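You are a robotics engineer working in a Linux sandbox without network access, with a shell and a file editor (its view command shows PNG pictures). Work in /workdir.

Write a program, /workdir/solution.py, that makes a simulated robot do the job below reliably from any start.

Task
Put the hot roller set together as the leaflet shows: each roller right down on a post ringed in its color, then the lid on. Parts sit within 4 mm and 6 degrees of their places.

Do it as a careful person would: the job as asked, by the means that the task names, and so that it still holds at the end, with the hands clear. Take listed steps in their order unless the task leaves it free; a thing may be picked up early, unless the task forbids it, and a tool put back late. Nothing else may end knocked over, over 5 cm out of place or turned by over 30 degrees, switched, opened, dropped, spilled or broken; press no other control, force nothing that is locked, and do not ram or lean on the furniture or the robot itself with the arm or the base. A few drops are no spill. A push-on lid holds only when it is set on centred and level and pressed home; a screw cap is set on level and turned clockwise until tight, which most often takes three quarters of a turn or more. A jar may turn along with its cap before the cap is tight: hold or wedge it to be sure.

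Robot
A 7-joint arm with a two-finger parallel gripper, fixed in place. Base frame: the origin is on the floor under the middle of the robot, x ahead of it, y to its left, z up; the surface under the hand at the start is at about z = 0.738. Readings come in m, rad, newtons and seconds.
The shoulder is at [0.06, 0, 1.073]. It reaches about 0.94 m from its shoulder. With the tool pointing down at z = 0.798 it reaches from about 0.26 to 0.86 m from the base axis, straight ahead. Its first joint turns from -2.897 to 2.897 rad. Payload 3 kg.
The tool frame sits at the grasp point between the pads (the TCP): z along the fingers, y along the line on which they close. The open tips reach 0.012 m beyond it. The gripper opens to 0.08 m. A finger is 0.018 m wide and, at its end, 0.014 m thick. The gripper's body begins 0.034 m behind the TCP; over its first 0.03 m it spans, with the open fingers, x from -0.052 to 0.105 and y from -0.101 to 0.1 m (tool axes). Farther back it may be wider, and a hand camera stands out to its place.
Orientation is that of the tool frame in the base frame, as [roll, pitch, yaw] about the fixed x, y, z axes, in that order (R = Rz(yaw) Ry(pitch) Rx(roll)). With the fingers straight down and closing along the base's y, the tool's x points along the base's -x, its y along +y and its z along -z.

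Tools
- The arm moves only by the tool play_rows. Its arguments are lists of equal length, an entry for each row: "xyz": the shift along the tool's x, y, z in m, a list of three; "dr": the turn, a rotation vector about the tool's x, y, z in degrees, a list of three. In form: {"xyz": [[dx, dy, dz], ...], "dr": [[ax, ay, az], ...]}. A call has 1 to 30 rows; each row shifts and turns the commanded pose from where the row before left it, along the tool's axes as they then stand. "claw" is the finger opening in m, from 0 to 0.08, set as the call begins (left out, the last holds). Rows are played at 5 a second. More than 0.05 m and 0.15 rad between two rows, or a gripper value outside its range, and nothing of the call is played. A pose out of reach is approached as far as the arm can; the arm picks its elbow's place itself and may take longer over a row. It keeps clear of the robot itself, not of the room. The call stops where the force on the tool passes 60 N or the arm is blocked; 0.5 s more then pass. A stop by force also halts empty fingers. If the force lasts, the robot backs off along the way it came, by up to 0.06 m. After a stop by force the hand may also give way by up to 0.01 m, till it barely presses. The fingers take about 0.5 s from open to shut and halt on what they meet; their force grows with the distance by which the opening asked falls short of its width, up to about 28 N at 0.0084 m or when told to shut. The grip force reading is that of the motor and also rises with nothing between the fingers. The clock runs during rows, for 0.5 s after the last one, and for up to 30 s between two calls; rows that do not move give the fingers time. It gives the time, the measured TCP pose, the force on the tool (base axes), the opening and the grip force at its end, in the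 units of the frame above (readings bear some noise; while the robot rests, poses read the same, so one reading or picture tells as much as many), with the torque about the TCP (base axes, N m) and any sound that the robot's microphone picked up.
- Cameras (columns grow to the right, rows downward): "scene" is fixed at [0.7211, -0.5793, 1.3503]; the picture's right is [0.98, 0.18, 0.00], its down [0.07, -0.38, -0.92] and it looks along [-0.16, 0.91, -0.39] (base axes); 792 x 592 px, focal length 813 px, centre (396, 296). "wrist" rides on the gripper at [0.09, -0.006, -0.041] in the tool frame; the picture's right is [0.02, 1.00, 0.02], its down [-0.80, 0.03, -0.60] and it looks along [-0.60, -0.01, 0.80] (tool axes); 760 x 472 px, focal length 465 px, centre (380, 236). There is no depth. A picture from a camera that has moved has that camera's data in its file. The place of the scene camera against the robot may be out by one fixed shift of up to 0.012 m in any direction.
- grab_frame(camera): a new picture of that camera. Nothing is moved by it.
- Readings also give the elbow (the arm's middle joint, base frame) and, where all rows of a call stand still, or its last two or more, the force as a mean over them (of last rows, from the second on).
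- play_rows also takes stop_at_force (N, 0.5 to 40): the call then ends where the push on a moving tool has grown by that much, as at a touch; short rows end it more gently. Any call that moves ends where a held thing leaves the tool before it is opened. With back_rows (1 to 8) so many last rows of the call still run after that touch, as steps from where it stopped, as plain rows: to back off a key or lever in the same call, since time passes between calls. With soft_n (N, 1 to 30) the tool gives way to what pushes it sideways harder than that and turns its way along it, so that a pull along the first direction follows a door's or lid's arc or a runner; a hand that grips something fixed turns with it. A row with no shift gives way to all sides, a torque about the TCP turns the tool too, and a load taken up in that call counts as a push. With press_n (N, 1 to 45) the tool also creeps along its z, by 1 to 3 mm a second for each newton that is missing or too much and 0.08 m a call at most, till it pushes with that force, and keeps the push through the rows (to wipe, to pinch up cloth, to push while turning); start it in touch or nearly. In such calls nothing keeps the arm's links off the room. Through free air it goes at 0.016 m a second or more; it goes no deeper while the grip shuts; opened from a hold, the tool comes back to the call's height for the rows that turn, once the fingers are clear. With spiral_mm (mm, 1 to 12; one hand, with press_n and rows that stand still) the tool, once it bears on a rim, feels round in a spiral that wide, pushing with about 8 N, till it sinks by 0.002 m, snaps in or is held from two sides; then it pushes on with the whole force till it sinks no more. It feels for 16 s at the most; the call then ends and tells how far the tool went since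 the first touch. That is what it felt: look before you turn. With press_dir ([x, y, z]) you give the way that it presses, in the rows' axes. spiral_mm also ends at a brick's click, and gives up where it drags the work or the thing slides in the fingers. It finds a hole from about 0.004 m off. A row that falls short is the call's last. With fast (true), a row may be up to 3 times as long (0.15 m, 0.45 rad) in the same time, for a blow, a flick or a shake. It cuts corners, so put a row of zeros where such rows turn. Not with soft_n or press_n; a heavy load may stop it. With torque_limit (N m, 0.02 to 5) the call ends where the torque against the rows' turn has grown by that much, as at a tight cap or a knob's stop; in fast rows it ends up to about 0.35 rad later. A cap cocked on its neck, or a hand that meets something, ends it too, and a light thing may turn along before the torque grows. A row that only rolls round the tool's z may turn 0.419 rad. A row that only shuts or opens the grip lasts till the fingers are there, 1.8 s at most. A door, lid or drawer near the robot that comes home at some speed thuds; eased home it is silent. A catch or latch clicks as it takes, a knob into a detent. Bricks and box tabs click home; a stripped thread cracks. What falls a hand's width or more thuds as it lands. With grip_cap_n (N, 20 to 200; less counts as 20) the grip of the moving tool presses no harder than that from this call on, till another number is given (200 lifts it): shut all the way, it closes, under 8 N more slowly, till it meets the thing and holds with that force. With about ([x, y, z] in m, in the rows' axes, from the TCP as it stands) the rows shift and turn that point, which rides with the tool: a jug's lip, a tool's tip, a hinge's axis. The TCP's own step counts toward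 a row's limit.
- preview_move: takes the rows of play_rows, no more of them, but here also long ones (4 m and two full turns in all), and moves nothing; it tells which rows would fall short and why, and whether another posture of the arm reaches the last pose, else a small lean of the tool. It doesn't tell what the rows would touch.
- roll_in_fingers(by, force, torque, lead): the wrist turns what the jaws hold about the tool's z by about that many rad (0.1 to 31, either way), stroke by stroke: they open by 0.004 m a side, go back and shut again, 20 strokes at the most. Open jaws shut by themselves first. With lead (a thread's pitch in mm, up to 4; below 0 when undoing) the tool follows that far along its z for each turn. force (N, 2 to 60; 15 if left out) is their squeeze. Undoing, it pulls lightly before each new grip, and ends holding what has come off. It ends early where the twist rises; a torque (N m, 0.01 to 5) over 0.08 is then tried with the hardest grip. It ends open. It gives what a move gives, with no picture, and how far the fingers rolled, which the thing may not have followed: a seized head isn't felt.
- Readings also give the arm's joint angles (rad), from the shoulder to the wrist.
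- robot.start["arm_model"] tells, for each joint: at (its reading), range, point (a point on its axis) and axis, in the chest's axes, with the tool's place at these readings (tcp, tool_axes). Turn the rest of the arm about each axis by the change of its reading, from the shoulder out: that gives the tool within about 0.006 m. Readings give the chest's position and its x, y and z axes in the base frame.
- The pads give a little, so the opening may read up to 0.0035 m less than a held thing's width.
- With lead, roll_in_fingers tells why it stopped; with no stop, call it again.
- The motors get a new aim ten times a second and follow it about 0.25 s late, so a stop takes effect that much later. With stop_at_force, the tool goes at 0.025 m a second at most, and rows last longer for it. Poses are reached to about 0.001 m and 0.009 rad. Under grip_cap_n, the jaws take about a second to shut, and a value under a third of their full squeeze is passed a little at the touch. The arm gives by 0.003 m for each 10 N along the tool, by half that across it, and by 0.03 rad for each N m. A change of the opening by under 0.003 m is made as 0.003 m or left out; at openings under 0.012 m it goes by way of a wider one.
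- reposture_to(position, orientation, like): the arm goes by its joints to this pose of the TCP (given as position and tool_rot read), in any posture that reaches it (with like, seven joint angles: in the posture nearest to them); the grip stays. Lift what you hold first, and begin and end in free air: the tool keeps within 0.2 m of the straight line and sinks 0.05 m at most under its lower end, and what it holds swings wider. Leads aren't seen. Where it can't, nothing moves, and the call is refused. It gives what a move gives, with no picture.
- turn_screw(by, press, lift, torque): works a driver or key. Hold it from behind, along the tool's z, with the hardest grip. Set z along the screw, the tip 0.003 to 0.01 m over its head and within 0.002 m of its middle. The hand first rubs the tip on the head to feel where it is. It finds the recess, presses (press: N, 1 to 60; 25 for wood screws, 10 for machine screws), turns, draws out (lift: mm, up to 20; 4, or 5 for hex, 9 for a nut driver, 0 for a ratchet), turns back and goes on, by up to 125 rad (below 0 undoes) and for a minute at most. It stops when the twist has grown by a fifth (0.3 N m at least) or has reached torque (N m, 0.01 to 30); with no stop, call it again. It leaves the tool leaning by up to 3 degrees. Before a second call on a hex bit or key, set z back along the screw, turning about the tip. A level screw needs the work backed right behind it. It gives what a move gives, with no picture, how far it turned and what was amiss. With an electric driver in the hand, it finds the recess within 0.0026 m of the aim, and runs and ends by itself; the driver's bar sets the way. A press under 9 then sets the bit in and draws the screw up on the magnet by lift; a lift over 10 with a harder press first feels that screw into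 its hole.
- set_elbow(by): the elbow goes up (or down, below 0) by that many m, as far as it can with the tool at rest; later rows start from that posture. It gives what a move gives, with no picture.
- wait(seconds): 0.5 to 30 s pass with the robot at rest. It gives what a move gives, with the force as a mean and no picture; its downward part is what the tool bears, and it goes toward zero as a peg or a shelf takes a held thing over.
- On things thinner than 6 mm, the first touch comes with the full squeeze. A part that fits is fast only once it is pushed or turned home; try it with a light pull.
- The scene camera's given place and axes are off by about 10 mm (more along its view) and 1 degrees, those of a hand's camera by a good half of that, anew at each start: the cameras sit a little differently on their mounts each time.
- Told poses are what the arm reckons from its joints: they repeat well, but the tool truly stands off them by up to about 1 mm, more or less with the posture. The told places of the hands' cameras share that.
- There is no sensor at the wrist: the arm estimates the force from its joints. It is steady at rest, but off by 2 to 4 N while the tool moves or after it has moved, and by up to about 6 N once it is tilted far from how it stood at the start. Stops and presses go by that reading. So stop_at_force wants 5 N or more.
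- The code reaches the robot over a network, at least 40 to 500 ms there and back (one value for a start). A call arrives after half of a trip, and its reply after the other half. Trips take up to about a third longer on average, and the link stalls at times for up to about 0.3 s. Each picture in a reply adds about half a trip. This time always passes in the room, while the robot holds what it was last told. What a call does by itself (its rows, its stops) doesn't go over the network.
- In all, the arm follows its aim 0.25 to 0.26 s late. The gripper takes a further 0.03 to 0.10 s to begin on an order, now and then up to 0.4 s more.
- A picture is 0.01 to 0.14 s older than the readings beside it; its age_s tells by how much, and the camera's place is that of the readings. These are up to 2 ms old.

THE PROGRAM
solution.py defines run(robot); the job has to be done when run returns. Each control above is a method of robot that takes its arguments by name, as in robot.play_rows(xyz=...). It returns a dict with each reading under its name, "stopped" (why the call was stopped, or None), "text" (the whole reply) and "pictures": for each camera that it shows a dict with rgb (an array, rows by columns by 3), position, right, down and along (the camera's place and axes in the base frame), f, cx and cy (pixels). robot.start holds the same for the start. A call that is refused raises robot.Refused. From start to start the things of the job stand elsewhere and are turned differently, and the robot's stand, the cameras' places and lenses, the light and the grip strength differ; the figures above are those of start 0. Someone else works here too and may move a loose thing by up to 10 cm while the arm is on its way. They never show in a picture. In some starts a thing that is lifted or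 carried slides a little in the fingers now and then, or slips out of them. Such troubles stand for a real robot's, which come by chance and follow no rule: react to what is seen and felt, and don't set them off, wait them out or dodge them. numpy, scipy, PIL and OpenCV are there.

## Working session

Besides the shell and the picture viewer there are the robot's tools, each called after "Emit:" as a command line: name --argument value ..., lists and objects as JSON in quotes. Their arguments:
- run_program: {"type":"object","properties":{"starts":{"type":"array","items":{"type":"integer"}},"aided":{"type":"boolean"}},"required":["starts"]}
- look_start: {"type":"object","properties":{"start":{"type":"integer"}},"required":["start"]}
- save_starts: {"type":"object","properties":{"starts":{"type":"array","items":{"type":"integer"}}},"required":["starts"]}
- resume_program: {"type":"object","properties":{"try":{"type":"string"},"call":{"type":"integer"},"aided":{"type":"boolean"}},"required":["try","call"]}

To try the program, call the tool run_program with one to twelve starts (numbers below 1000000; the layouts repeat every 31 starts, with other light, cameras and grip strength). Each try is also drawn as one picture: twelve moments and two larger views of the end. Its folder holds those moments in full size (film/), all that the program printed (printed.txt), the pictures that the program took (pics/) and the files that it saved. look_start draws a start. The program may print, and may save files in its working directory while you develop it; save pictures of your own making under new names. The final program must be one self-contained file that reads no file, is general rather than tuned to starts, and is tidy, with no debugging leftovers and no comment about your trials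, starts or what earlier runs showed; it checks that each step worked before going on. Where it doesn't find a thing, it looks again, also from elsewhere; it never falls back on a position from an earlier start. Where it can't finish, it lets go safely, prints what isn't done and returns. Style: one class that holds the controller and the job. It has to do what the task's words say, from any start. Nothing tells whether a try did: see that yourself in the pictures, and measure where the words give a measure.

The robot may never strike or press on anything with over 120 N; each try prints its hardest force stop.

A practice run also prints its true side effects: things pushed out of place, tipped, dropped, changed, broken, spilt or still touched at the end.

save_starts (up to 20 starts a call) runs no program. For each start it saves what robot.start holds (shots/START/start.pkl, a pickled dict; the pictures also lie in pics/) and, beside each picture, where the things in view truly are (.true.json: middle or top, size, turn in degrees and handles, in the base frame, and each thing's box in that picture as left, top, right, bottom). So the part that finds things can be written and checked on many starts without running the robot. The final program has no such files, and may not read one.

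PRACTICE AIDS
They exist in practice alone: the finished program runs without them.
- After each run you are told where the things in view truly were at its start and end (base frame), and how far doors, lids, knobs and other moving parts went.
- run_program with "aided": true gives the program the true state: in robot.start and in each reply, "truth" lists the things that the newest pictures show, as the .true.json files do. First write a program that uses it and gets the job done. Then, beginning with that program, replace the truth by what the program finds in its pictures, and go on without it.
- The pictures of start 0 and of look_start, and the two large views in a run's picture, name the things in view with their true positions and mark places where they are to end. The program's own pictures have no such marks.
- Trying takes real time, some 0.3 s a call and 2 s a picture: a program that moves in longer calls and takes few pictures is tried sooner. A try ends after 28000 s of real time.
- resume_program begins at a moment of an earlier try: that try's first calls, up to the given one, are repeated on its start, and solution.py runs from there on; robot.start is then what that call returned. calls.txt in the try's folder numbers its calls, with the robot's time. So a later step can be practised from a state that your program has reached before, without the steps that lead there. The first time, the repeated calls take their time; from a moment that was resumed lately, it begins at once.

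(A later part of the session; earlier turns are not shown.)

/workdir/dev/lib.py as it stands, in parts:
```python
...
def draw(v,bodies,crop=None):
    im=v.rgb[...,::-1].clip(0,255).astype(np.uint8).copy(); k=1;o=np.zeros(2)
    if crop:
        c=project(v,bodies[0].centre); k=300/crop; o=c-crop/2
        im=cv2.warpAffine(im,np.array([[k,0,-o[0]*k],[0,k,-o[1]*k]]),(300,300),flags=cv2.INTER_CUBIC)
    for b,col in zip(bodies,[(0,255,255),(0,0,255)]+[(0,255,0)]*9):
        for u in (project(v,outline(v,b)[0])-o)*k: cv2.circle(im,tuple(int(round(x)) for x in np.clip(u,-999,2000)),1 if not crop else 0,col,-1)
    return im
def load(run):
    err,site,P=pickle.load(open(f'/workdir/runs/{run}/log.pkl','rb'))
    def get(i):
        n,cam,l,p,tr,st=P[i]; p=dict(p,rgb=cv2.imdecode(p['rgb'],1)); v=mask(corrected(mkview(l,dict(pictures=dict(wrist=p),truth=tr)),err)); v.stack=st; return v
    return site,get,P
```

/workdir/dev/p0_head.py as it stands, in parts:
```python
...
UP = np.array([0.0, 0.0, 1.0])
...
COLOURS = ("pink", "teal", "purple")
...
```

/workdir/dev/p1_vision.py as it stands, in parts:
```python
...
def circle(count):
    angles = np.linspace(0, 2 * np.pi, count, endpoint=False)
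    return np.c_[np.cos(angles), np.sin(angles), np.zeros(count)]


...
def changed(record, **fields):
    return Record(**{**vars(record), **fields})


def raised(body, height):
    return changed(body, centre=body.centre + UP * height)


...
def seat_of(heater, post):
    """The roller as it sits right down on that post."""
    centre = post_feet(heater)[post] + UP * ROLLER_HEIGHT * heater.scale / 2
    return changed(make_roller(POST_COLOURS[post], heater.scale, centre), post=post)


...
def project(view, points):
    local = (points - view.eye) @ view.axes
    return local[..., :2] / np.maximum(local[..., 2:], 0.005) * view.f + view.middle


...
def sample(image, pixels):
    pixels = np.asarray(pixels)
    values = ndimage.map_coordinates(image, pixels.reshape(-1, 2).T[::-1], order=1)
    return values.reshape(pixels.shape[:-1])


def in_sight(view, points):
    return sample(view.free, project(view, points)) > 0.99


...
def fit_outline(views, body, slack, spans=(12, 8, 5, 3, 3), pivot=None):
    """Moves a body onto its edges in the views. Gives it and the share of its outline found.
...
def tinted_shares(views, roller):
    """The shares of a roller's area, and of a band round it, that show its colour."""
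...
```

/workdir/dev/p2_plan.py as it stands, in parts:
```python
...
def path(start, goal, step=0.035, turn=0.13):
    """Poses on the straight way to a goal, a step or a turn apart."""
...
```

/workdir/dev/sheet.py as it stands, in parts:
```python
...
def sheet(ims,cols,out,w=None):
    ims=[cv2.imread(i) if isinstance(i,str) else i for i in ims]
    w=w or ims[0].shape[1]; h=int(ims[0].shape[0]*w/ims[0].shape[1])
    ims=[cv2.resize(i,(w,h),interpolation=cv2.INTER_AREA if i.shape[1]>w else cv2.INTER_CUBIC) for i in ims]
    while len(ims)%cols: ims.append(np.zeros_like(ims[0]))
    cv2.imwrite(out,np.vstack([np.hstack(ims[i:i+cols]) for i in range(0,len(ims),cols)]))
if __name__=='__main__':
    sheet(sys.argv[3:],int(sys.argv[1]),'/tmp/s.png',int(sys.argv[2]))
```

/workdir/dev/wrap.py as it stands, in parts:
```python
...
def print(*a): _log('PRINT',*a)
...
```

```bash
cd /workdir && cat dev/p3_job.py
```

```text
# ---------------------------------------------------------------------------- the job

class HotRollerJob:
    """Drives the arm and does the job. A step that fails raises RuntimeError and is tried anew."""

    def __init__(self, robot):
        self.robot = robot
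        self.camera_error = np.zeros(6)
        self.floor = TABLE_Z + BOARD_THICKNESS  # the board's top
        self.scale = 1.0
        self.heater = None
        self.site = None  # the heater as first found: the frame of the board and the leaflet
        self.leaflet = np.empty((0, 3))  # points on it
        self.knob = None
        self.loose = []  # rollers that are neither seated nor held
        self.filled = set()  # posts with their roller on
        self.lid_on = False
        self.grip = None  # how the held thing was taken
        self.held = None  # the held thing, in the tool frame
        self.failed_grips = []
        self.futile_rounds = 0
        self.tool = self.width = self.joints = None
        self.read(robot.start)

    # ------------------------------------------------------------------ moving

    def read(self, reply):
        self.tool = Record(centre=np.array(reply["position"], float),
                           axes=Rotation.from_euler("xyz", reply["tool_rot"]).as_matrix())
        self.width, self.joints = reply["width"], reply["joint angles"]

    def play(self, poses, **options):
        """Moves through close-set poses and tells whether it was stopped. Notices a slip."""
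        poses = poses + poses[-1:]
        for first in range(0, len(poses), 30):
            reply = self.robot.play_rows(**rows_of([self.tool] + poses[first:first + 30]), **options)
            self.read(reply)
            stopped = reply["stopped"] or ""
            if self.held and ("left the tool" in stopped or self.width < self.grip.width - 0.01):
                self.note_release()
                raise RuntimeError("it slipped out of the fingers")
            if stopped:
                return True
        return False

    def over(self, pose, way=()):
        """The pose, raised until the hand and what it holds pass over the set on that way."""
        boxes = np.vstack([HAND_BOXES, FINGER_BOXES + [0, 0.04, 0]])
        load = surface(self.held) if self.held else np.zeros((1, 3))
        depth = max(max(depth_of(p.axes, boxes) + 0.025, (load @ -p.axes[2]).max())
                    for p in [pose, *way])
        top = self.floor + (DECK_HEIGHT + ROLLER_HEIGHT) * self.scale + 0.018
        return raised(pose, max(0, top + depth - pose.centre[2]))

    def travel(self, goal, **options):
        """Goes up, across and down to a pose."""
        way = [self.tool] + path(self.tool, goal)
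        stops = [self.tool, self.over(self.tool, way), self.over(goal, way), goal]
        if self.play([pose for a, b in zip(stops, stops[1:]) for pose in path(a, b)], **options):
            raise RuntimeError("the arm was stopped on its way")

    def lower(self, goal, beyond=0.0):
        """Goes down to a pose, or till it touches; gives the height that is left."""
        self.play(path(self.tool, raised(goal, -beyond), 0.005), stop_at_force=TOUCH_FORCE)
        return self.tool.centre[2] - goal.centre[2]

    def straighten_arm(self):
        """Brings the elbow back over the line from the shoulder to the hand, if it has strayed."""
        _, lift, twisted, elbow, _, wrist, _ = self.joints
        if abs(twisted) > 0.6 and not self.held:
            bearing = heading(self.tool.centre - SHOULDER)
            like = [bearing, lift * np.cos(twisted), 0.0, elbow, 0.0, wrist,
                    bearing - attitude(self.tool)[2]]
            with suppress(self.robot.Refused):
                self.read(self.robot.reposture_to(
                    position=self.tool.centre.tolist(), like=[float(angle) for angle in like],
                    orientation=Rotation.from_matrix(self.tool.axes).as_euler("xyz").tolist()))

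    def can_reach(self, grip):
        if not hasattr(grip, "in_reach"):
            stops = [self.tool, self.over(grip), grip]
            poses = [pose for a, b in zip(stops, stops[1:]) for pose in path(a, b, 0.15, 0.6)]
            reply = self.robot.preview_move(**rows_of([self.tool] + poses))
            grip.in_reach = "every row is in reach" in reply["text"]
        return grip.in_reach

    # ------------------------------------------------------------------ looking

    def look(self):
        """A view from the hand's camera, with the fingers left out."""
        picture = self.robot.grab_frame(camera="wrist")["pictures"]["wrist"]
        view = corrected(make_view(picture), self.camera_error)
        corners = np.array([corner for box in FINGER_BOXES for corner in product(*box.T)])
        for side in (1, -1):
            finger = (corners + [0, self.width / 2, 0]) * [1, side, 1]
            view.free[covered(view, placed(self.tool, finger), 10)] = 0
        return view

    def look_at(self, target, distance, turn=0.0, tilt=0.0):
        self.travel(self.over(view_pose(target, distance, turn, tilt, self.leaflet)))
        self.straighten_arm()
        return self.look()

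    def lookouts(self, near):
        """Places all over the table to look at, from the nearest to the farthest."""
        places = placed(self.site, list(product((-0.4, -0.2, 0, 0.2, 0.4), (0, -0.2), [-0.02])))
        return sorted(places, key=partial(apart, near))

    def before_leaflet(self, point):
        return placed(inverse(self.site), point)[1] < LEAFLET_BEHIND

    def sight_heater(self, targets):
        """Looks at one target after another, and yields each view that shows the heater."""
        for target in targets:
            target = at_height(target, self.floor + DECK_HEIGHT * self.scale)
            view = self.look_at(target, 0.36)
            heater = find_heater(view, target, 0.33, self.scale)
            if heater:
                yield view, heater

    def measure_site(self):
        """Finds the heater, and with it the set's scale and height and the camera's error."""
        scene = make_view(self.robot.grab_frame(camera="scene")["pictures"]["scene"])
        starts = find_colours(scene) + [SHOULDER + [0.62, 0, 0]]
        targets = [SHOULDER + rotation(UP * turn) @ (start - SHOULDER)
                   for start in starts for turn in (0, 0.35, -0.35, 0.7, -0.7, 1.1, -1.1)]
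        for view, rough in self.sight_heater(targets):
            seen = [(view, rough)]
            for distance, turn, tilt in ((0.25, 0, -0.3), (0.27, 1.2, 0), (0.27, -1.2, 0),
                                         (0.23, -0.6, 0), (0.23, 0.6, 0), (0.3, 1.7, -0.2)):
                view = self.look_at(rough.centre, distance, turn, tilt)
                sighting = find_heater(view, rough.centre, 0.2, self.scale)
                if not sighting:
                    continue
                seen, rough = seen[-3:] + [(view, sighting)], sighting
                if len(seen) == 4:
                    error, heater, disagreement = calibrate(*zip(*seen))
                    if disagreement < 0.001 and track_heater(corrected(view, error), heater):
                        self.camera_error, self.scale = error, heater.scale
                        self.heater = self.site = heater
                        self.leaflet = leaflet_surface(heater)
                        self.floor = heater.centre[2] - DECK_HEIGHT * heater.scale
                        return
        raise RuntimeError("the heater wasn't found")

    def follow_heater(self, view):
        """Tells whether the view shows the heater about where it was, and notes a shift."""
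        heater = track_heater(view, self.heater)
        if heater and np.abs(post_feet(heater) - post_feet(self.heater)).max() > 0.0015:
            self.heater = heater
        return heater is not None

    def locate_heater(self):
        near = self.heater.centre
        for _, heater in self.sight_heater([near, *(near + 0.1 * circle(3)), *self.lookouts(near)]):
            heater = changed(heater, scale=self.scale)
            for turn in (0.0, 1.0, -1.0):
                tracked = track_heater(self.look_at(heater.centre, 0.26, turn, -0.15), heater)
                if tracked:
                    self.heater = tracked
                    return
        raise RuntimeError("the heater wasn't found again")

    def check_posts(self):
        """Measures which posts have their roller right down."""
        views, seated = [], set()
        for turn in (0.6, -0.6, -1.4, 0.0, 1.4):
            views.append(self.look_at(self.heater.centre + UP * 0.03, 0.24, turn, -0.1))
            if not self.follow_heater(views[-1]):
                self.locate_heater()
            if len(views) > 1:
                seats = [seat_of(self.heater, post) for post in range(6)]
                others = [seats[post] for post in self.filled]
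                seated |= {seat.post for seat in seats if is_seated(views[-2:], seat, others)}
                if seated >= self.filled:
                    break
        self.filled = seated

    def rollers(self):
        return self.loose + [seat_of(self.heater, post) for post in self.filled]

    def missing(self, colour):
        return sum(roller.colour == colour for roller in self.rollers()) < POST_COLOURS.count(colour)

    def note_roller(self, roller):
        known = any(np.linalg.norm(roller.centre - other.centre) < 0.02 for other in self.rollers())
        if known or not self.missing(roller.colour) or not self.before_leaflet(roller.centre):
            return
        for seat in self.seats(roller.colour):
            if stands(roller) and np.linalg.norm(roller.centre - seat.centre) < IN_PLACE:
                self.filled.add(seat.post)
                return
        self.loose.append(roller)

    def scan(self, target, distance, turn):
        """Looks at a place and notes the rollers that stand there."""
        view = self.look_at(target, distance, turn)
        unseated = without(view, [seat_of(self.heater, post) for post in self.filled])
        for roller in find_standing(unseated, at_height(target, self.floor), 0.25, self.scale):
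            if not over_heater(self.heater, roller.centre):
                self.note_roller(roller)
        return view

    def tell_ends(self, roller, views):
        """The roller with its axis towards the closed end; looks at its ends where need be."""
        axis = roller.axes[:, 2]
        vote = closed_end_vote(views, roller)
        turn = wrapped(heading(axis) - heading(roller.centre - SHOULDER), np.pi)
        for turn in (turn, max(turn - np.pi, -1.7) if turn > 0.6 else min(turn + np.pi, 3.2)):
            if abs(vote) < 0.04:
                view = self.look_at(roller.centre, 0.24, turn, 0.3)
                vote += closed_end_vote([without(view, self.rollers())], roller)
        return make_roller(roller.colour, self.scale, roller.centre, axis if vote > 0 else -axis)

    def inspect(self, colour, place):
        """Looks from several sides at what may be fallen rollers."""
        aside = 0.4 * (self.futile_rounds % 2)
        views = [self.scan(place, 0.23, turn + aside) for turn in (-1.3, -0.1, 1.1)]
        for _ in range(POST_COLOURS.count(colour)):
            views = [strictly_pink(without(view, self.rollers())) for view in views]
            roller = self.missing(colour) and fit_fallen(views, colour, place, self.scale)
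            if not roller:
                return
            self.note_roller(self.tell_ends(roller, views))

    def locate_rollers(self):
        """Finds all loose rollers anew: first where they were, then everywhere."""
        height = self.floor + 0.02
        last = [at_height(roller.centre, height) for roller in self.loose]
        middle = np.mean(last, axis=0) if last else placed(self.site, [0.2, 0, -0.02])
        self.loose, inspected = [], []
        self.scan(middle, 0.34 if len(last) != 1 else 0.26, 0.0)
        gone = [p for p in last if all(apart(p, roller.centre) > 0.01 for roller in self.loose)]
        for count, target in enumerate(gone + [middle] + self.lookouts(middle)):
            if not any(map(self.missing, COLOURS)):
                return
            view = self.scan(target, 0.32, 0.6 * (-1) ** (count + self.futile_rounds))
            for colour in filter(self.missing, COLOURS):
                unknown = strictly_pink(without(view, self.rollers()))
                places = find_patches(unknown, colour, at_height(target, height), 0.22)
                for place in sorted(filter(self.before_leaflet, places), key=partial(apart, target)):
                    new = all(c != colour or apart(p, place) > 0.04 for c, p in inspected)
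                    if new and self.missing(colour):
                        inspected.append((colour, place))
                        self.inspect(colour, place)

    def sight_knob(self, target, distance):
        """The lid's knob near a place, from two views or more; None if it isn't seen."""
        views, bars = [], []
        for turn in (0.7, -0.7, 0.0, 1.5):
            views.append(self.look_at(target, distance, turn))
            found = find_bars(views[-1], target, distance - 0.1, self.scale)
            bars.append([bar for bar in found if self.before_leaflet(bar[1])][:4])
            knob = fit_knob(views, bars, self.scale)
            if knob:
                return knob
        return None

    def locate_lid(self):
        height = self.floor + (KNOB_HEIGHT + KNOB_HALF[2]) * self.scale
        near = self.knob.centre if self.knob else placed(self.site, [-0.25, 0, 0])
        for target in [near] + self.lookouts(near):
            rise = LEDGE_HEIGHT * (apart(target, self.heater.centre) < 0.08)
            rough = self.sight_knob(at_height(target, height + rise), 0.26)
            knob = rough and self.sight_knob(end_of(rough, 1), 0.18)
            if knob:
                self.knob = knob
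                return
        raise RuntimeError("the lid wasn't found")

    # ------------------------------------------------------------------ planning

    def seats(self, colour):
        return [seat_of(self.heater, post) for post in range(6)
                if POST_COLOURS[post] == colour and post not in self.filled]

    def obstacles(self, but=None):
        """Points on all things that are not in the hand, but for the one given."""
        bodies = [body for body in self.rollers() + [self.knob]
                  if body and not (but and np.allclose(body.centre, but.centre))]
        return np.vstack([self.leaflet, heater_surface(self.heater), *map(surface, bodies)])

    def plan(self, bodies, goals):
        """The best pair of grips to take one of the bodies to one of the goals, or None."""
        pairs = []
        for body in bodies:
            obstacles = self.obstacles(body)
            takes = grips(body, obstacles, self.floor, 0.001 - 0.002 * min(self.futile_rounds, 2))
            for take, failed in product(takes, self.failed_grips):
                if apart(take.centre, failed.centre) < 0.02:
                    take.cost += np.exp(-np.square(take.axes - failed.axes).sum())
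            for goal in goals if takes else []:
                pairs += [(take, put) for put in grips(goal, obstacles, self.floor)
                          for take in takes if take.kind == put.kind]
        pairs.sort(key=lambda p: p[0].cost + p[1].cost + 0.2 * apart(p[0].centre, p[1].centre))
        return next((pair for pair in pairs[:400] if all(map(self.can_reach, pair))), None)

    def parked(self, body, lying=False):
        """A roller or the lid as it would rest on free spots of the table before the board."""
        along, table = self.site.axes[:, 0], self.floor - BOARD_THICKNESS
        spots = placed(self.site, [[x, -0.2, 0] for x in np.arange(-0.3, 0.31, 0.1)])
        if not body.colour:
            goals = [make_knob(self.scale, at_height(spot, table + KNOB_HEIGHT * self.scale),
                               heading(along)) for spot in spots]
        else:
            height = table + body.half[0 if lying else 2]
            goals = [make_roller(body.colour, self.scale, at_height(spot, height), axis)
                     for spot in spots[2:] for axis in ([along, -along] if lying else [UP])]
        others = KDTree(self.obstacles(body))
        return [goal for goal in goals if others.query(surface(goal))[0].min() > 0.035]

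    def plan_detour(self, rollers):
        """A move that helps where none of the rollers can go straight onto its post.

        That is to stand one up, else to lay it where there is room for that, else to
        set aside what is in its way.
        """
        others = (self.rollers() if self.futile_rounds > 1 else self.loose) + [self.knob]
        gaps = [(min(apart(point, roller.centre) for point in surface(other) for roller in rollers),
                 other) for other in others if other and all(other is not r for r in rollers)]
        in_the_way = [other for gap, other in sorted(gaps, key=lambda pair: pair[0]) if gap < 0.115]
        for body, lying in product(rollers + in_the_way, (False, True)):
            move = self.plan([body], self.parked(body, lying))
            if move:
                return move
        raise RuntimeError(f"no {rollers[0].colour} roller can be gripped")

    def landing(self, goal):
        """The tool pose that brings the held thing to a goal."""
        options = [grip for grip in grips(goal, self.obstacles(), self.floor, -0.001)
                   if grip.kind == self.grip.kind]
        options.sort(key=lambda g: g.cost + 0.05 * abs(attitude(g)[2] - attitude(self.tool)[2]))
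        for grip in filter(self.can_reach, options):
            return aimed(grip, self.held, goal)
        raise RuntimeError("its place is out of reach")

    # ------------------------------------------------------------------ handling

    def pick(self, grip):
        self.travel(raised(grip, HOVER), claw=min(grip.width + GRIP_PLAY, 0.08))
        self.failed_grips.append(grip)
        body = confirm(self.look(), grip.body)
        if not body:
            raise RuntimeError("it is no longer where it was seen")
        grip = carried(body, carried(inverse(grip.body), grip))
        if self.lower(grip) > 0.004:
            raise RuntimeError("the hand met something on its way down")
        self.play([self.tool], claw=0.0)
        if not -0.007 < self.width - grip.width < 0.004:
            raise RuntimeError("the fingers missed it")
        self.failed_grips.pop()
        self.futile_rounds = 0
        self.loose = [roller for roller in self.loose if roller is not grip.body]
        self.filled.discard(getattr(body, "post", None))
        self.knob = self.knob if body.colour else None
        self.grip = grip
        self.held = changed(carried(inverse(grip), body),
                            centre=placed(inverse(self.tool), body.centre) * [1, 0, 1])

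    def check_hold(self):
        """Looks whether the held thing has slid; gives the view with that thing left out."""
        view = self.look()
        slid = find_slide(view, carried(self.tool, self.held), self.tool)
        if slid:
            self.held = carried(inverse(self.tool), slid)
        return without(view, [carried(self.tool, self.held)])

    def note_release(self):
        """Notes where the held thing has left the hand, to look for it there."""
        body = carried(self.tool, self.held)
        if body.colour:
            self.loose.append(body)
        else:
            self.knob = body
        self.held = self.grip = None

    def let_go(self):
        """Opens the fingers a little and draws the hand straight up."""
        if self.held:
            self.note_release()
        self.play([self.tool] * 2, claw=min(max(self.width, 0.0) + GRIP_PLAY, 0.08))
        self.play(path(self.tool, self.over(raised(self.tool, 0.03)), 0.02))

    def set_down(self, grip):
        """Sets the held thing down on the table, as a grip has it."""
        self.travel(self.over(aimed(grip, self.held, grip.body)))
        self.check_hold()
        goal = aimed(grip, self.held, grip.body)
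        self.travel(self.over(goal))
        self.lower(goal, 0.012)
        self.let_go()

    def put_on_heater(self, seat):
        """Lowers the held thing into its seat, given as a function of the heater."""
        for _ in range(3):
            self.travel(self.over(self.landing(seat(self.heater))))
            if not self.follow_heater(self.check_hold()):
                self.locate_heater()
            goal = self.landing(seat(self.heater))
            self.travel(self.over(goal))
            left = self.lower(goal, 0.006)
            if left > 0.005:
                self.play([self.tool], press_n=TOUCH_FORCE, spiral_mm=5,
                          press_dir=(-self.tool.axes[2]).tolist())
                left = self.lower(changed(goal, centre=at_height(self.tool.centre, goal.centre[2])),
                                  0.006)
            if left < 0.015:
                return self.let_go()
        raise RuntimeError("it doesn't go down")

    # ------------------------------------------------------------------ the steps

    def move_roller(self):
        """Brings a roller of the colour that is due onto its post, or nearer to that."""
        colour = next(filter(self.seats, COLOURS))
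        due = [roller for roller in self.loose if roller.colour == colour]
        if not due:
            raise RuntimeError(f"a {colour} roller wasn't found")
        rollers = ([roller for roller in self.loose if over_heater(self.heater, roller.centre)]
                   or [roller for roller in due if not stands(roller)] or due)
        if self.futile_rounds or rollers is not due:
            with suppress(RuntimeError):
                self.locate_lid()
        move = self.plan([r for r in rollers if r.colour == colour], self.seats(colour))
        take, put = move or self.plan_detour(rollers)
        self.pick(take)
        if move:
            self.put_on_heater(lambda heater: seat_of(heater, put.body.post))
            self.loose.pop()
            self.filled.add(put.body.post)
        else:
            self.set_down(put)

    def move_lid(self):
        move = self.plan([self.knob], [lid_seat(self.heater)])
        if not move:
            raise RuntimeError("the lid can't be gripped")
        self.pick(move[0])
        self.put_on_heater(lid_seat)

    def do_round(self):
        """Looks how things stand, and makes the next move."""
        if not self.site:
            self.measure_site()
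        if not self.knob or apart(self.knob.centre, self.heater.centre) > 0.13:
            self.check_posts()
        if len(self.filled) < len(POST_COLOURS):
            self.locate_rollers()
        if len(self.filled) < len(POST_COLOURS):
            self.move_roller()
        else:
            self.locate_lid()
            self.lid_on = lid_is_on(self.heater, self.knob)
            if not self.lid_on:
                self.move_lid()

    def back_off(self):
        """Puts back what the hand holds, and clears the hand."""
        with suppress(RuntimeError, self.robot.Refused):
            if self.held:
                return self.set_down(self.grip)
        with suppress(RuntimeError, self.robot.Refused):
            if self.held:
                self.lower(changed(self.tool, centre=at_height(self.tool.centre, self.floor)))
            self.let_go()

    def run(self):
        for _ in range(MAX_ROUNDS):
            try:
                self.do_round()
            except (RuntimeError, self.robot.Refused) as trouble:
                print(f"Setback: {trouble}.")
                self.futile_rounds += 1
                self.back_off()
            if self.lid_on:
                print("Done: all six rollers are down on their posts and the lid is on.")
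                return
            if self.futile_rounds >= MAX_FUTILE_ROUNDS:
                break
        empty = [f"a {seat.colour} roller" for colour in COLOURS for seat in self.seats(colour)]
        print("Not done. Not in place: " + ", ".join(empty + ["the lid"]) + ".")


def run(robot):
    HotRollerJob(robot).run()
```

```bash
cd /workdir && sed -n 272,378p dev/p1_vision.py; cut -c1-220 runs/012_start104/out.txt | head -70
```

```text
    spots = np.array([complex(*place[:2]) for _, place in marks])
    posts = POST_PLACES[:, 0] + 1j * POST_PLACES[:, 1]
    pairs = [(m, p) for m, p in product(range(len(marks)), range(6))
             if marks[m][0] == POST_COLOURS[p]]
    best = []
    for (m1, p1), (m2, p2) in product(pairs, pairs):
        if p1 < p2:
            gain = (spots[m2] - spots[m1]) / (posts[p2] - posts[p1])
            if abs(abs(gain) / scale - 1) < 0.13:
                expected = spots[m1] + gain * (posts - posts[p1])
                hits = {p: spots[m] for m, p in pairs if abs(spots[m] - expected[p]) < 0.006}
                best = max(best, list(hits.items()), key=len)
    if len(best) < 4:
        return None
    gain, centre = np.polyfit([posts[p] for p, _ in best], [spot for _, spot in best], 1)
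    return Record(centre=np.array([centre.real, centre.imag, z]),
                  axes=rotation(UP * np.angle(gain)), scale=abs(gain))


def trace_ring(view, heater, post, span):
    """Pixels along the middle of a post's ring, sought within span of where it should be."""
    colour = POST_COLOURS[post]
    radii = RING_RADIUS[colour] * heater.scale + np.linspace(-span, span, 41)
    pixels = project(view, post_feet(heater)[post] + circle(48)[:, None] * radii[:, None])
    tint = sample(view.tint[colour], pixels)
    ground = np.maximum(tint[:, :3].mean(axis=1), tint[:, -3:].mean(axis=1))
    height = (tint.max(axis=1) - ground) * (sample(view.free, pixels).min(axis=1) > 0.99)
    good = (height > max(0.1, 0.6 * np.percentile(height, 85))) & (height > 1.5 * ground)
    weights = np.maximum(tint - (ground + 0.4 * height)[:, None], 1e-9)[..., None]
    return ((pixels * weights).sum(axis=1) / weights.sum(axis=1))[good]


def ring_misfit(view, heater, post, pixels):
    foot = post_feet(heater)[post]
    radii = np.linalg.norm(on_plane(view, pixels, foot[2]) - foot, axis=1)
    return radii - RING_RADIUS[POST_COLOURS[post]] * heater.scale


def dots_on_posts(view, heater):
    """The dots that show where a seated roller of their colour has its top, as (post, place)."""
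    rise = UP * ROLLER_HEIGHT * heater.scale
    return [(post, place) for colour, place in find_dots(view, heater.centre + rise, 0.09)
            for post, foot in enumerate(post_feet(heater))
            if colour == POST_COLOURS[post] and apart(foot, place) < 0.005]


def track_heater(view, heater):
    """The heater's level place from its rings and the rollers on it; None if it isn't there."""
    dots = dots_on_posts(view, heater)

    def moved(x):
        return changed(heater, centre=heater.centre + [x[0], x[1], 0],
                       axes=rotation(UP * x[2]) @ heater.axes)

    def misfit(x):
        guess = moved(x)
        return np.concatenate(
            [ring_misfit(view, guess, post, pixels) / 0.0004 for post, pixels in traces]
            + [(post_feet(guess)[post] - place)[:2] / 0.002 for post, place in dots]
            + [x / [0.02, 0.02, 0.03]])

    x = np.zeros(3)
    for span in (0.0055, 0.003):
        traces = [(post, trace_ring(view, moved(x), post, span))
                  for post in range(6) if post not in dict(dots)]
        traces = [(post, pixels) for post, pixels in traces if len(pixels) >= 10]
        x = least_squares(misfit, x, x_scale=0.001, loss="soft_l1").x
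    on_rings = sum((np.abs(ring_misfit(view, moved(x), *t)) < 0.0005).sum() for t in traces)
    return moved(x) if on_rings >= 18 or len(dots) >= 3 else None


def find_heater(view, centre, reach, scale):
    """The heater near a point of its deck's height, with or without rollers on it."""
    rise = UP * ROLLER_HEIGHT * scale
    marks = find_dots(view, centre + rise, reach) + find_rings(view, centre, reach)
    return match_heater(marks, scale, centre[2])


def calibrate(views, sightings):
    """Fits the camera's mounting error and the heater to its rings as seen from several sides.

    Gives the error, the heater, and by how much the worst view disagrees with the others.
    """
    traces = [[(post, trace_ring(view, seen, post, 0.004)) for post in range(6)]
              for view, seen in zip(views, sightings)]

    def unpacked(x):
        heater = Record(centre=x[6:9], axes=rotation(UP * x[9]), scale=x[10])
        return x[:6], heater, x[11:].reshape(-1, 3)

    def misfit(x):
        error, heater, shifts = unpacked(x)
        parts = [error / np.repeat([0.01, 0.015], 3), shifts.ravel() / 0.0004]
        for view, shift, rings in zip(views, shifts, traces):
            view = corrected(changed(view, eye=view.eye + shift), error)
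            parts += [ring_misfit(view, heater, post, pixels) / 0.0003 for post, pixels in rings]
        return np.concatenate(parts)

    first = sightings[0]
    x = np.r_[np.zeros(6), first.centre, heading(first.axes[:, 0]), first.scale,
              np.zeros(3 * len(views))]
    for loss in ("linear", "soft_l1"):
        x = least_squares(misfit, x, x_scale="jac", loss=loss, f_scale=2, max_nfev=30).x
    error, heater, shifts = unpacked(x)
    return error, heater, np.linalg.norm(shifts, axis=1).max()


9/p4 t17 measure_site heater [538.8 454.8 794.1] yaw -51.3 s 1.031; [-0.3  3.6 10.3 -1.5  1.2  2.9]
13/p6 t26 check_posts set(); heater [538.8 454.8 794.1] yaw -51.3 s 1.031
23/p11 t44 inspect pink; [171.5 -88.4 -28.5]
33/p16 t66 inspect pink; [492.9 -35.9 -28.5]
37/p18 t76 locate_rollers teal [306.   79.7  31.9]; purple [263.1 -88.   33.4]; purple [191.6  74.9  31.6]; teal [149.4  11.1  32.6]; pink [293.6  31.7  33.7]; pink [167.  -85.8  31.8]
39/p18 t76 plan grip k0 [167.  -85.8  46.7] lean [0. 0.] psi 62 cost 0.03; grip k0 [-58.2 -30.9  95.4] lean [0. 0.] psi 41 cost 0.08
42/p19 t86 lower 0.8; [0.7, 0.8, 0.6]
43/p19 t88 pick [ 0.1  0.  15.7]; 24.6
49/p20 t99 lower -0.3; [0.6, 0.9, 0.9]
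61/p25 t120 check_posts set(); heater [538.8 454.8 794.1] yaw -51.3 s 1.031
75/p32 t148 inspect pink; [494.6 -32.7 -28.5]
85/p37 t170 inspect pink; [-93.1 -11.  -28.5]
93/p41 t188 inspect pink; [433.4 -28.4 -28.5]
    reposture 97 [0.534, 0.422, 0.661, 1.773, -0.295, 1.047, 0.855] [1.091, 0.344, 0.028, 1.782, -0.007, 1.012, 0.67] 2.1 None [-0.3  0.4 -0.1]
104/p46 t210 inspect pink; [-19.1  -5.9 -28.5]
104/p46 t210 locate_rollers teal [306.2  80.3  31.3]; purple [263.1 -87.9  33.3]; purple [191.4  74.8  31.8]; pink [293.5  31.7  34.1]; teal [148.4  12.5  30.4]; pink [-57.8 -30.5  72. ] axis [  1.1   0.9 100. ]
108/p48 t218 sight_knob knob [-284.5   36.8   90.7] yaw 36.2
112/p50 t226 sight_knob knob [-284.2   37.2   90.1] axis [-0.2  9.6 99.5] yaw 37.4
112/p50 t226 locate_lid knob [-284.2   37.2   90.1] axis [-0.2  9.6 99.5] yaw 37.4; False
114/p50 t226 plan grip k0 [-57.6 -30.4  87. ] lean [-0.   0.8] psi -60 cost 0.09; grip k0 [-58.2 -30.9  95.4] lean [0. 0.] psi 41 cost 0.08
117/p51 t235 lower -0.5; [1.4, 0.6, -0.7]
118/p51 t236 pick [-0.1  0.  14.3]; 23.8
121/p52 t239 check_hold SLID [-0.2 -0.2 -7.3] [ 0.  -0.1 -0. ] TRUE [-0.1 -0.2 -6.5] tilt 1
124/p52 t247 lower -0.3; [-0.7, -0.1, 1.7]
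136/p57 t270 check_posts set(); heater [538.8 454.8 794.1] yaw -51.3 s 1.031
150/p64 t298 inspect pink; [494.  -36.1 -28.5]
162/p70 t325 inspect pink; [-93.9 -11.4 -28.5]
162/p70 t325 locate_rollers teal [305.9  79.6  32.2]; purple [263.3 -87.7  33.5]; purple [191.5  75.2  31.7]; pink [293.8  32.   33.9]; teal [148.9  11.7  32. ]; pink [-57.7 -30.7  73.2] axis [ -1.3   1.8 100. ]
166/p72 t332 sight_knob knob [-284.4   36.8   90.4] yaw 36.0
170/p74 t340 sight_knob knob [-284.4   37.1   90.4] yaw 36.1
170/p74 t340 locate_lid knob [-284.4   37.1   90.4] yaw 36.1; False
172/p74 t340 plan grip k0 [-57.9 -30.5  88.1] lean [0.3 1.2] psi 40 cost 0.10; grip k0 [-58.2 -30.9  95.4] lean [0. 0.] psi 41 cost 0.08
175/p75 t349 lower -0.2; [0.5, -0.7, 0.5]
176/p75 t351 pick [ 0.1  0.  14.6]; 24.6
179/p76 t354 check_hold SLID [-0.3  0.1 -6.6] [ 0.1 -0.2 -0. ] TRUE [ 0.8  0.5 -7.6] tilt 2
182/p76 t361 lower -0.9; [0.4, 0.9, 2.3]
194/p81 t382 check_posts set(); heater [538.8 454.8 794.1] yaw -51.3 s 1.031
208/p88 t410 inspect pink; [494.3 -35.7 -28.5]
    reposture 222 [0.475, 0.967, 0.737, 1.004, -0.555, 1.614, -2.96] [0.84, 0.838, 0.044, 1.033, -0.04, 1.527, -3.171] 2.1 None [ 0.1 -0.3  0.1]
223/p95 t445 inspect pink; [-92.5 -12.5 -28.5]
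223/p95 t445 locate_rollers teal [306.4  80.4  31.2]; purple [263.3 -87.8  33. ]; purple [191.6  74.9  31.7]; pink [293.7  31.9  33.7]; teal [148.8  11.7  31.8]; pink [-58.3 -30.9  73.8] axis [   0.9   -1.7 -100. ]
227/p97 t455 sight_knob knob [-284.3   36.7   90.7] yaw 36.0
231/p99 t463 sight_knob knob [-284.4   36.9   90.4] yaw 36.2
231/p99 t463 locate_lid knob [-284.4   36.9   90.4] yaw 36.2; False
231/p99 t463 plan None
231/p99 t463 plan None
233/p99 t463 plan grip k64 [-61.6 -33.4  94. ] lean [ -1.2 -44.7] psi -57 cost 0.90; grip k64 [-120.2 -200.    11.8] lean [-0. 45.] psi 69 cost 0.82
236/p100 t474 lower -0.0; [-1.1, 0.3, -0.5]
237/p100 t476 pick [10.8 -0.  17.7]; 23.8
240/p101 t485 check_hold  TRUE [-2.3  0.2 -7. ] tilt 90
243/p101 t495 lower -2.7; [0.3, 0.0, 1.5]
245/p101 t500 set_down 
    reposture 249 [1.29, 0.483, -0.614, 1.7, 0.354, 1.147, 0.389] [0.738, 0.41, 0.031, 1.709, 0.044, 1.107, 0.588] 2.0 None [-0.1  0.  -0.2]
250/p103 t509 check_posts set(); heater [538.8 454.8 794.1] yaw -51.3 s 1.031
268/p112 t544 inspect pink; [ -68.2 -204.7  -28.5]
268/p112 t544 locate_rollers teal [306.2  80.1  31.7]; purple [191.7  75.1  31.9]; purple [262.9 -87.9  33.4]; teal [149.2  11.7  32.1]; pink [293.5  31.9  33.7]; pink [-106.8 -194.9    7.6] axis [-100.     0.3   -0.6]
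272/p114 t553 sight_knob knob [-284.5   37.1   90.4] yaw 36.1
276/p116 t561 sight_knob knob [-284.2   37.2   90.7] yaw 36.0
276/p116 t561 locate_lid knob [-284.2   37.2   90.7] yaw 36.0; False
278/p116 t561 plan grip k5 [-120.  -194.9   11.8] lean [-0.  45.4] psi 69 cost 0.63; grip k5 [-61.6 -33.4  93.6] lean [ -0. -45.] psi -64 cost 0.68
281/p117 t573 lower 0.4; [-0.8, 0.9, -0.2]
282/p117 t574 pick [ 6.  -0.  12.6]; 23.8
289/p118 t593 lower 0.3; [-0.2, 0.0, 0.2]
301/p123 t618 check_posts set(); heater [538.8 454.8 794.1] yaw -51.3 s 1.031
315/p130 t646 inspect pink; [492.1 -35.2 -28.5]
327/p136 t671 inspect pink; [-92.4 -12.4 -28.5]
327/p136 t671 locate_rollers teal [306.4  80.3  31.8]; purple [263.4 -87.5  33.3]; purple [191.7  74.9  32.2]; pink [293.9  32.3  33.7]; teal [148.9  12.   31.9]; pink [-57.9 -30.8  72.9] axis [ -1.5   1.4 100. ]
331/p138 t679 sight_knob knob [-284.4   36.6   90.9] yaw 35.9
335/p140 t687 sight_knob knob [-284.2   37.    90.5] yaw 35.9
335/p140 t687 locate_lid knob [-284.2   37.    90.5] yaw 35.9; False
```

```bash
cd /workdir && cat dev/t8.py dev/sheet.py; cat > /tmp/a.py <<'E'
import sys; sys.path.insert(0,'dev')
from lib import *
site,get,P=load('012_start104')
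ims=[]
for i in (21,22,23,24):
    v=get(i); s=seat_of(site,1)
    ims.append(draw(v,[s],200))
for i in (21,22,23,24):
    v=get(i); s=seat_of(site,1)
    w=changed(v,rgb=np.dstack([v.tint['pink'],v.tint['teal'],v.tint['purple']])*500)
    ims.append(draw(w,[s],200))
sheet(ims,4,'/tmp/s.png',300)
vs=[get(21),get(22)]
for h in (0,.006,.012):
    r,sh=fit_outline(vs,raised(s,h),[.003]*3+[1e-4]*3,(8,5,3)); print((r.centre-s.centre)*1000,sh,tinted_shares(vs,r)*100)
print([ (t['name'],t['centre']) for t in get(21).truth if 'pink' in t['name']], s.centre*1000)
cv2.imwrite('/tmp/f.png',get(21).rgb[...,::-1])
E
python3 /tmp/a.py
```

```text
from lib import *
import os
n=bad=0;E=[]
for d in sorted(sum([glob.glob(f'runs/{a}_*') for a in sys.argv[1:]],[])):
    H,get,P=load(os.path.basename(d)); I=[i for i in range(1,len(P)) if P[i][5]==P[i-1][5]==['check_posts']]
    for i in I:
        V=[get(i-1),get(i)]; S=[seat_of(H,p) for p in range(6)]; tr={s.post for s in S for v in V for x in v.truth if s.colour in x['name'] and np.linalg.norm(x['centre']-s.centre)<.005}
        got={s.post for s in S if is_seated(V,s,[S[p] for p in tr])}; n+=1
        low={s.post for s in S if is_seated(V,raised(s,-.007),[S[p] for p in tr-{s.post}])}
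        if got!=tr or low: print(d,i,tr,got,low)
print(n)
import sys,cv2,numpy as np
def sheet(ims,cols,out,w=None):
    ims=[cv2.imread(i) if isinstance(i,str) else i for i in ims]
    w=w or ims[0].shape[1]; h=int(ims[0].shape[0]*w/ims[0].shape[1])
    ims=[cv2.resize(i,(w,h),interpolation=cv2.INTER_AREA if i.shape[1]>w else cv2.INTER_CUBIC) for i in ims]
    while len(ims)%cols: ims.append(np.zeros_like(ims[0]))
    cv2.imwrite(out,np.vstack([np.hstack(ims[i:i+cols]) for i in range(0,len(ims),cols)]))
if __name__=='__main__':
    sheet(sys.argv[3:],int(sys.argv[1]),'/tmp/s.png',int(sys.argv[2]))
[ 0.8 -2.  -2.2] 0.7166666666666667 [51.3  9.5]
[ 0.6 -0.5  1.1] 0.9111111111111111 [46.1 18.5]
[ 0.7 -0.8 10.6] 0.5833333333333334 [37.8 23.8]
[('small pink roller', [0.479, 0.481, 0.826]), ('small pink roller', [0.749, 0.246, 0.778])] [478.3 480.8 826. ][ WARN:0@1.485] global loadsave.cpp:1063 imwrite_ Unsupported depth image for selected encoder is fallbacked to CV_8U.
```

View /tmp/s.png

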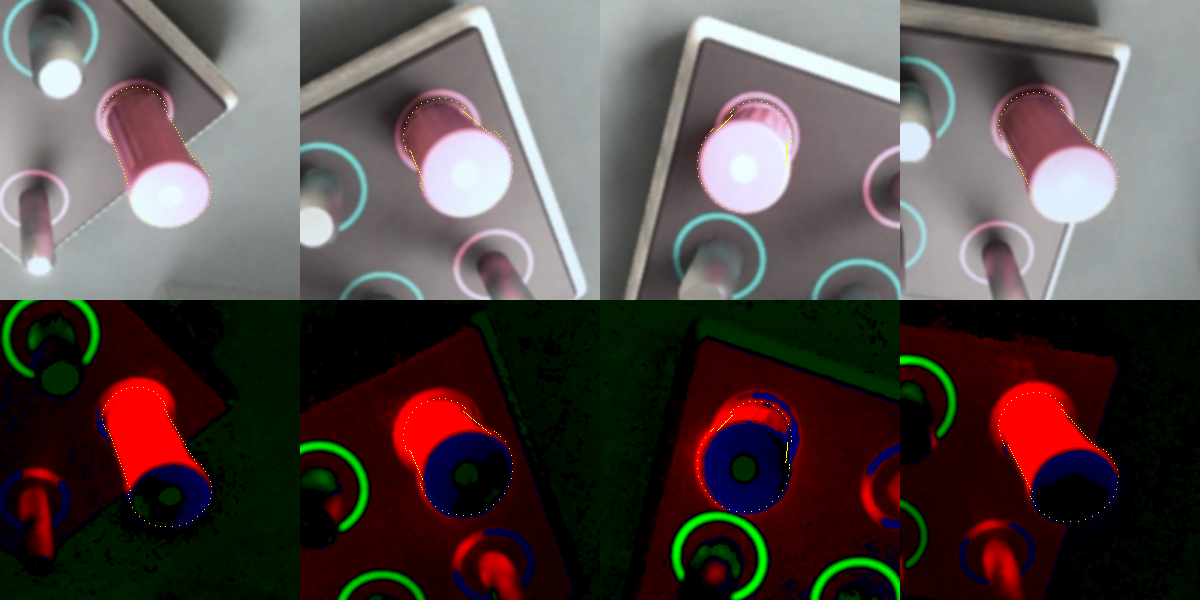

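View /tmp/f.png

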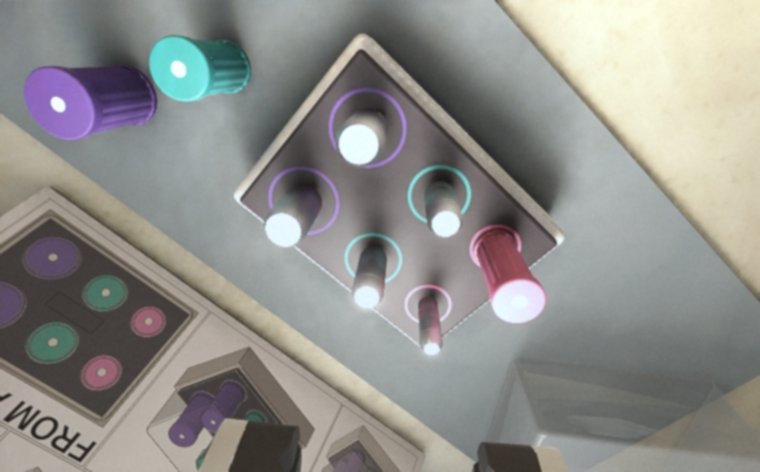

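```bash
cd /workdir && cat > /tmp/a.py <<'E'
import sys,os; sys.path.insert(0,'dev')
from lib import *
for d in sorted(glob.glob('runs/012_*')+glob.glob('runs/008_*')+glob.glob('runs/011_*')):
    site,get,P=load(os.path.basename(d))
    vals={c:[] for c in COLOURS}; mx=[]
    for i in range(1,min(len(P),45)):
        if P[i][1]!='wrist' or P[i][5][-1:]==['check_hold']: continue
        v=get(i); mx.append(v.rgb.reshape(-1,3).max(axis=0))
        for t in v.truth or []:
            for c in COLOURS:
                if c in t['name'] and t['tilt']<3:
                    f=np.array(t['centre'])+UP*.031*site.scale+circle(16)*.008
                    if in_sight(v,f).all(): vals[c].append(np.median([sample(v.rgb[...,k],project(v,f)) for k in range(3)],axis=1))
    o=[]
    for c in COLOURS:
        a=np.array(vals[c]); o.append(a[a.sum(axis=1).argmax()].round().astype(int))
    print(d[5:],np.median(mx,axis=0).round(),*o,np.median(vals['pink'],axis=0).round())
E
python3 /tmp/a.py
```

```text
008_start14 [255. 255. 255.] [254 213 238] [196 215 220] [188 165 201] [249. 176. 200.]
008_start17 [252. 255. 255.] [254 224 250] [127 249 238] [167 126 231] [246. 181. 212.]
008_start2 [255. 255. 253.] [254 179 204] [134 212 211] [156 114 181] [249. 151. 170.]
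008_start21 [248. 245. 249.] [250 232 248] [200 244 246] [140 100 181] [235. 172. 214.]
008_start22 [255. 255. 255.] [255 208 231] [148 249 214] [195 151 206] [255. 170. 195.]
008_start7 [255. 255. 255.] [254 242 254] [144 252 253] [179 134 250] [241. 171. 199.]
011_start1 [252. 249. 244.] [254 231 245] [123 229 210] [157 126 202] [240. 162. 195.]
011_start16 [236. 235. 234.] [255 181 201] [110 205 194] [150 126 181] [227. 137. 159.]
011_start19 [214. 197. 208.] [227 149 177] [ 93 168 183] [134  90 167] [207. 115. 142.]
011_start8 [230. 234. 238.] [219 126 173] [114 174 173] [147 135 188] [190. 113. 159.]
012_start100 [233. 231. 230.] [253 246 249] [182 255 238] [199 182 201] [226. 192. 204.]
012_start101 [255. 224. 208.] [255 168 186] [184 213 191] [183 144 160] [242. 129. 144.]
012_start102 [251. 254. 249.] [250 197 216] [193 246 228] [146 123 166] [238. 168. 194.]
012_start103 [229. 233. 238.] [224 139 172] [ 77 166 167] [110  87 157] [195. 112. 143.]
012_start104 [244. 255. 255.] [253 246 254] [231 255 255] [211 195 242] [225. 196. 229.]
012_start105 [230. 222. 224.] [255 183 208] [125 187 181] [136  98 160] [218. 132. 155.]
012_start106 [255. 255. 255.] [254 231 254] [164 253 233] [169 139 212] [249. 188. 225.]
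012_start107 [237. 232. 228.] [238 161 184] [168 190 188] [176 168 187] [208. 135. 158.]
012_start108 [245. 238. 228.] [254 155 182] [118 205 192] [154 140 165] [220. 125. 150.]
012_start109 [255. 255. 255.] [255 252 254] [201 251 251] [186 180 223] [254. 188. 236.]
012_start110 [244. 241. 242.] [251 175 206] [215 240 237] [152 120 180] [229. 142. 175.]
012_start111 [247. 238. 237.] [254 201 221] [214 221 214] [200 180 194] [223. 165. 181.]
```

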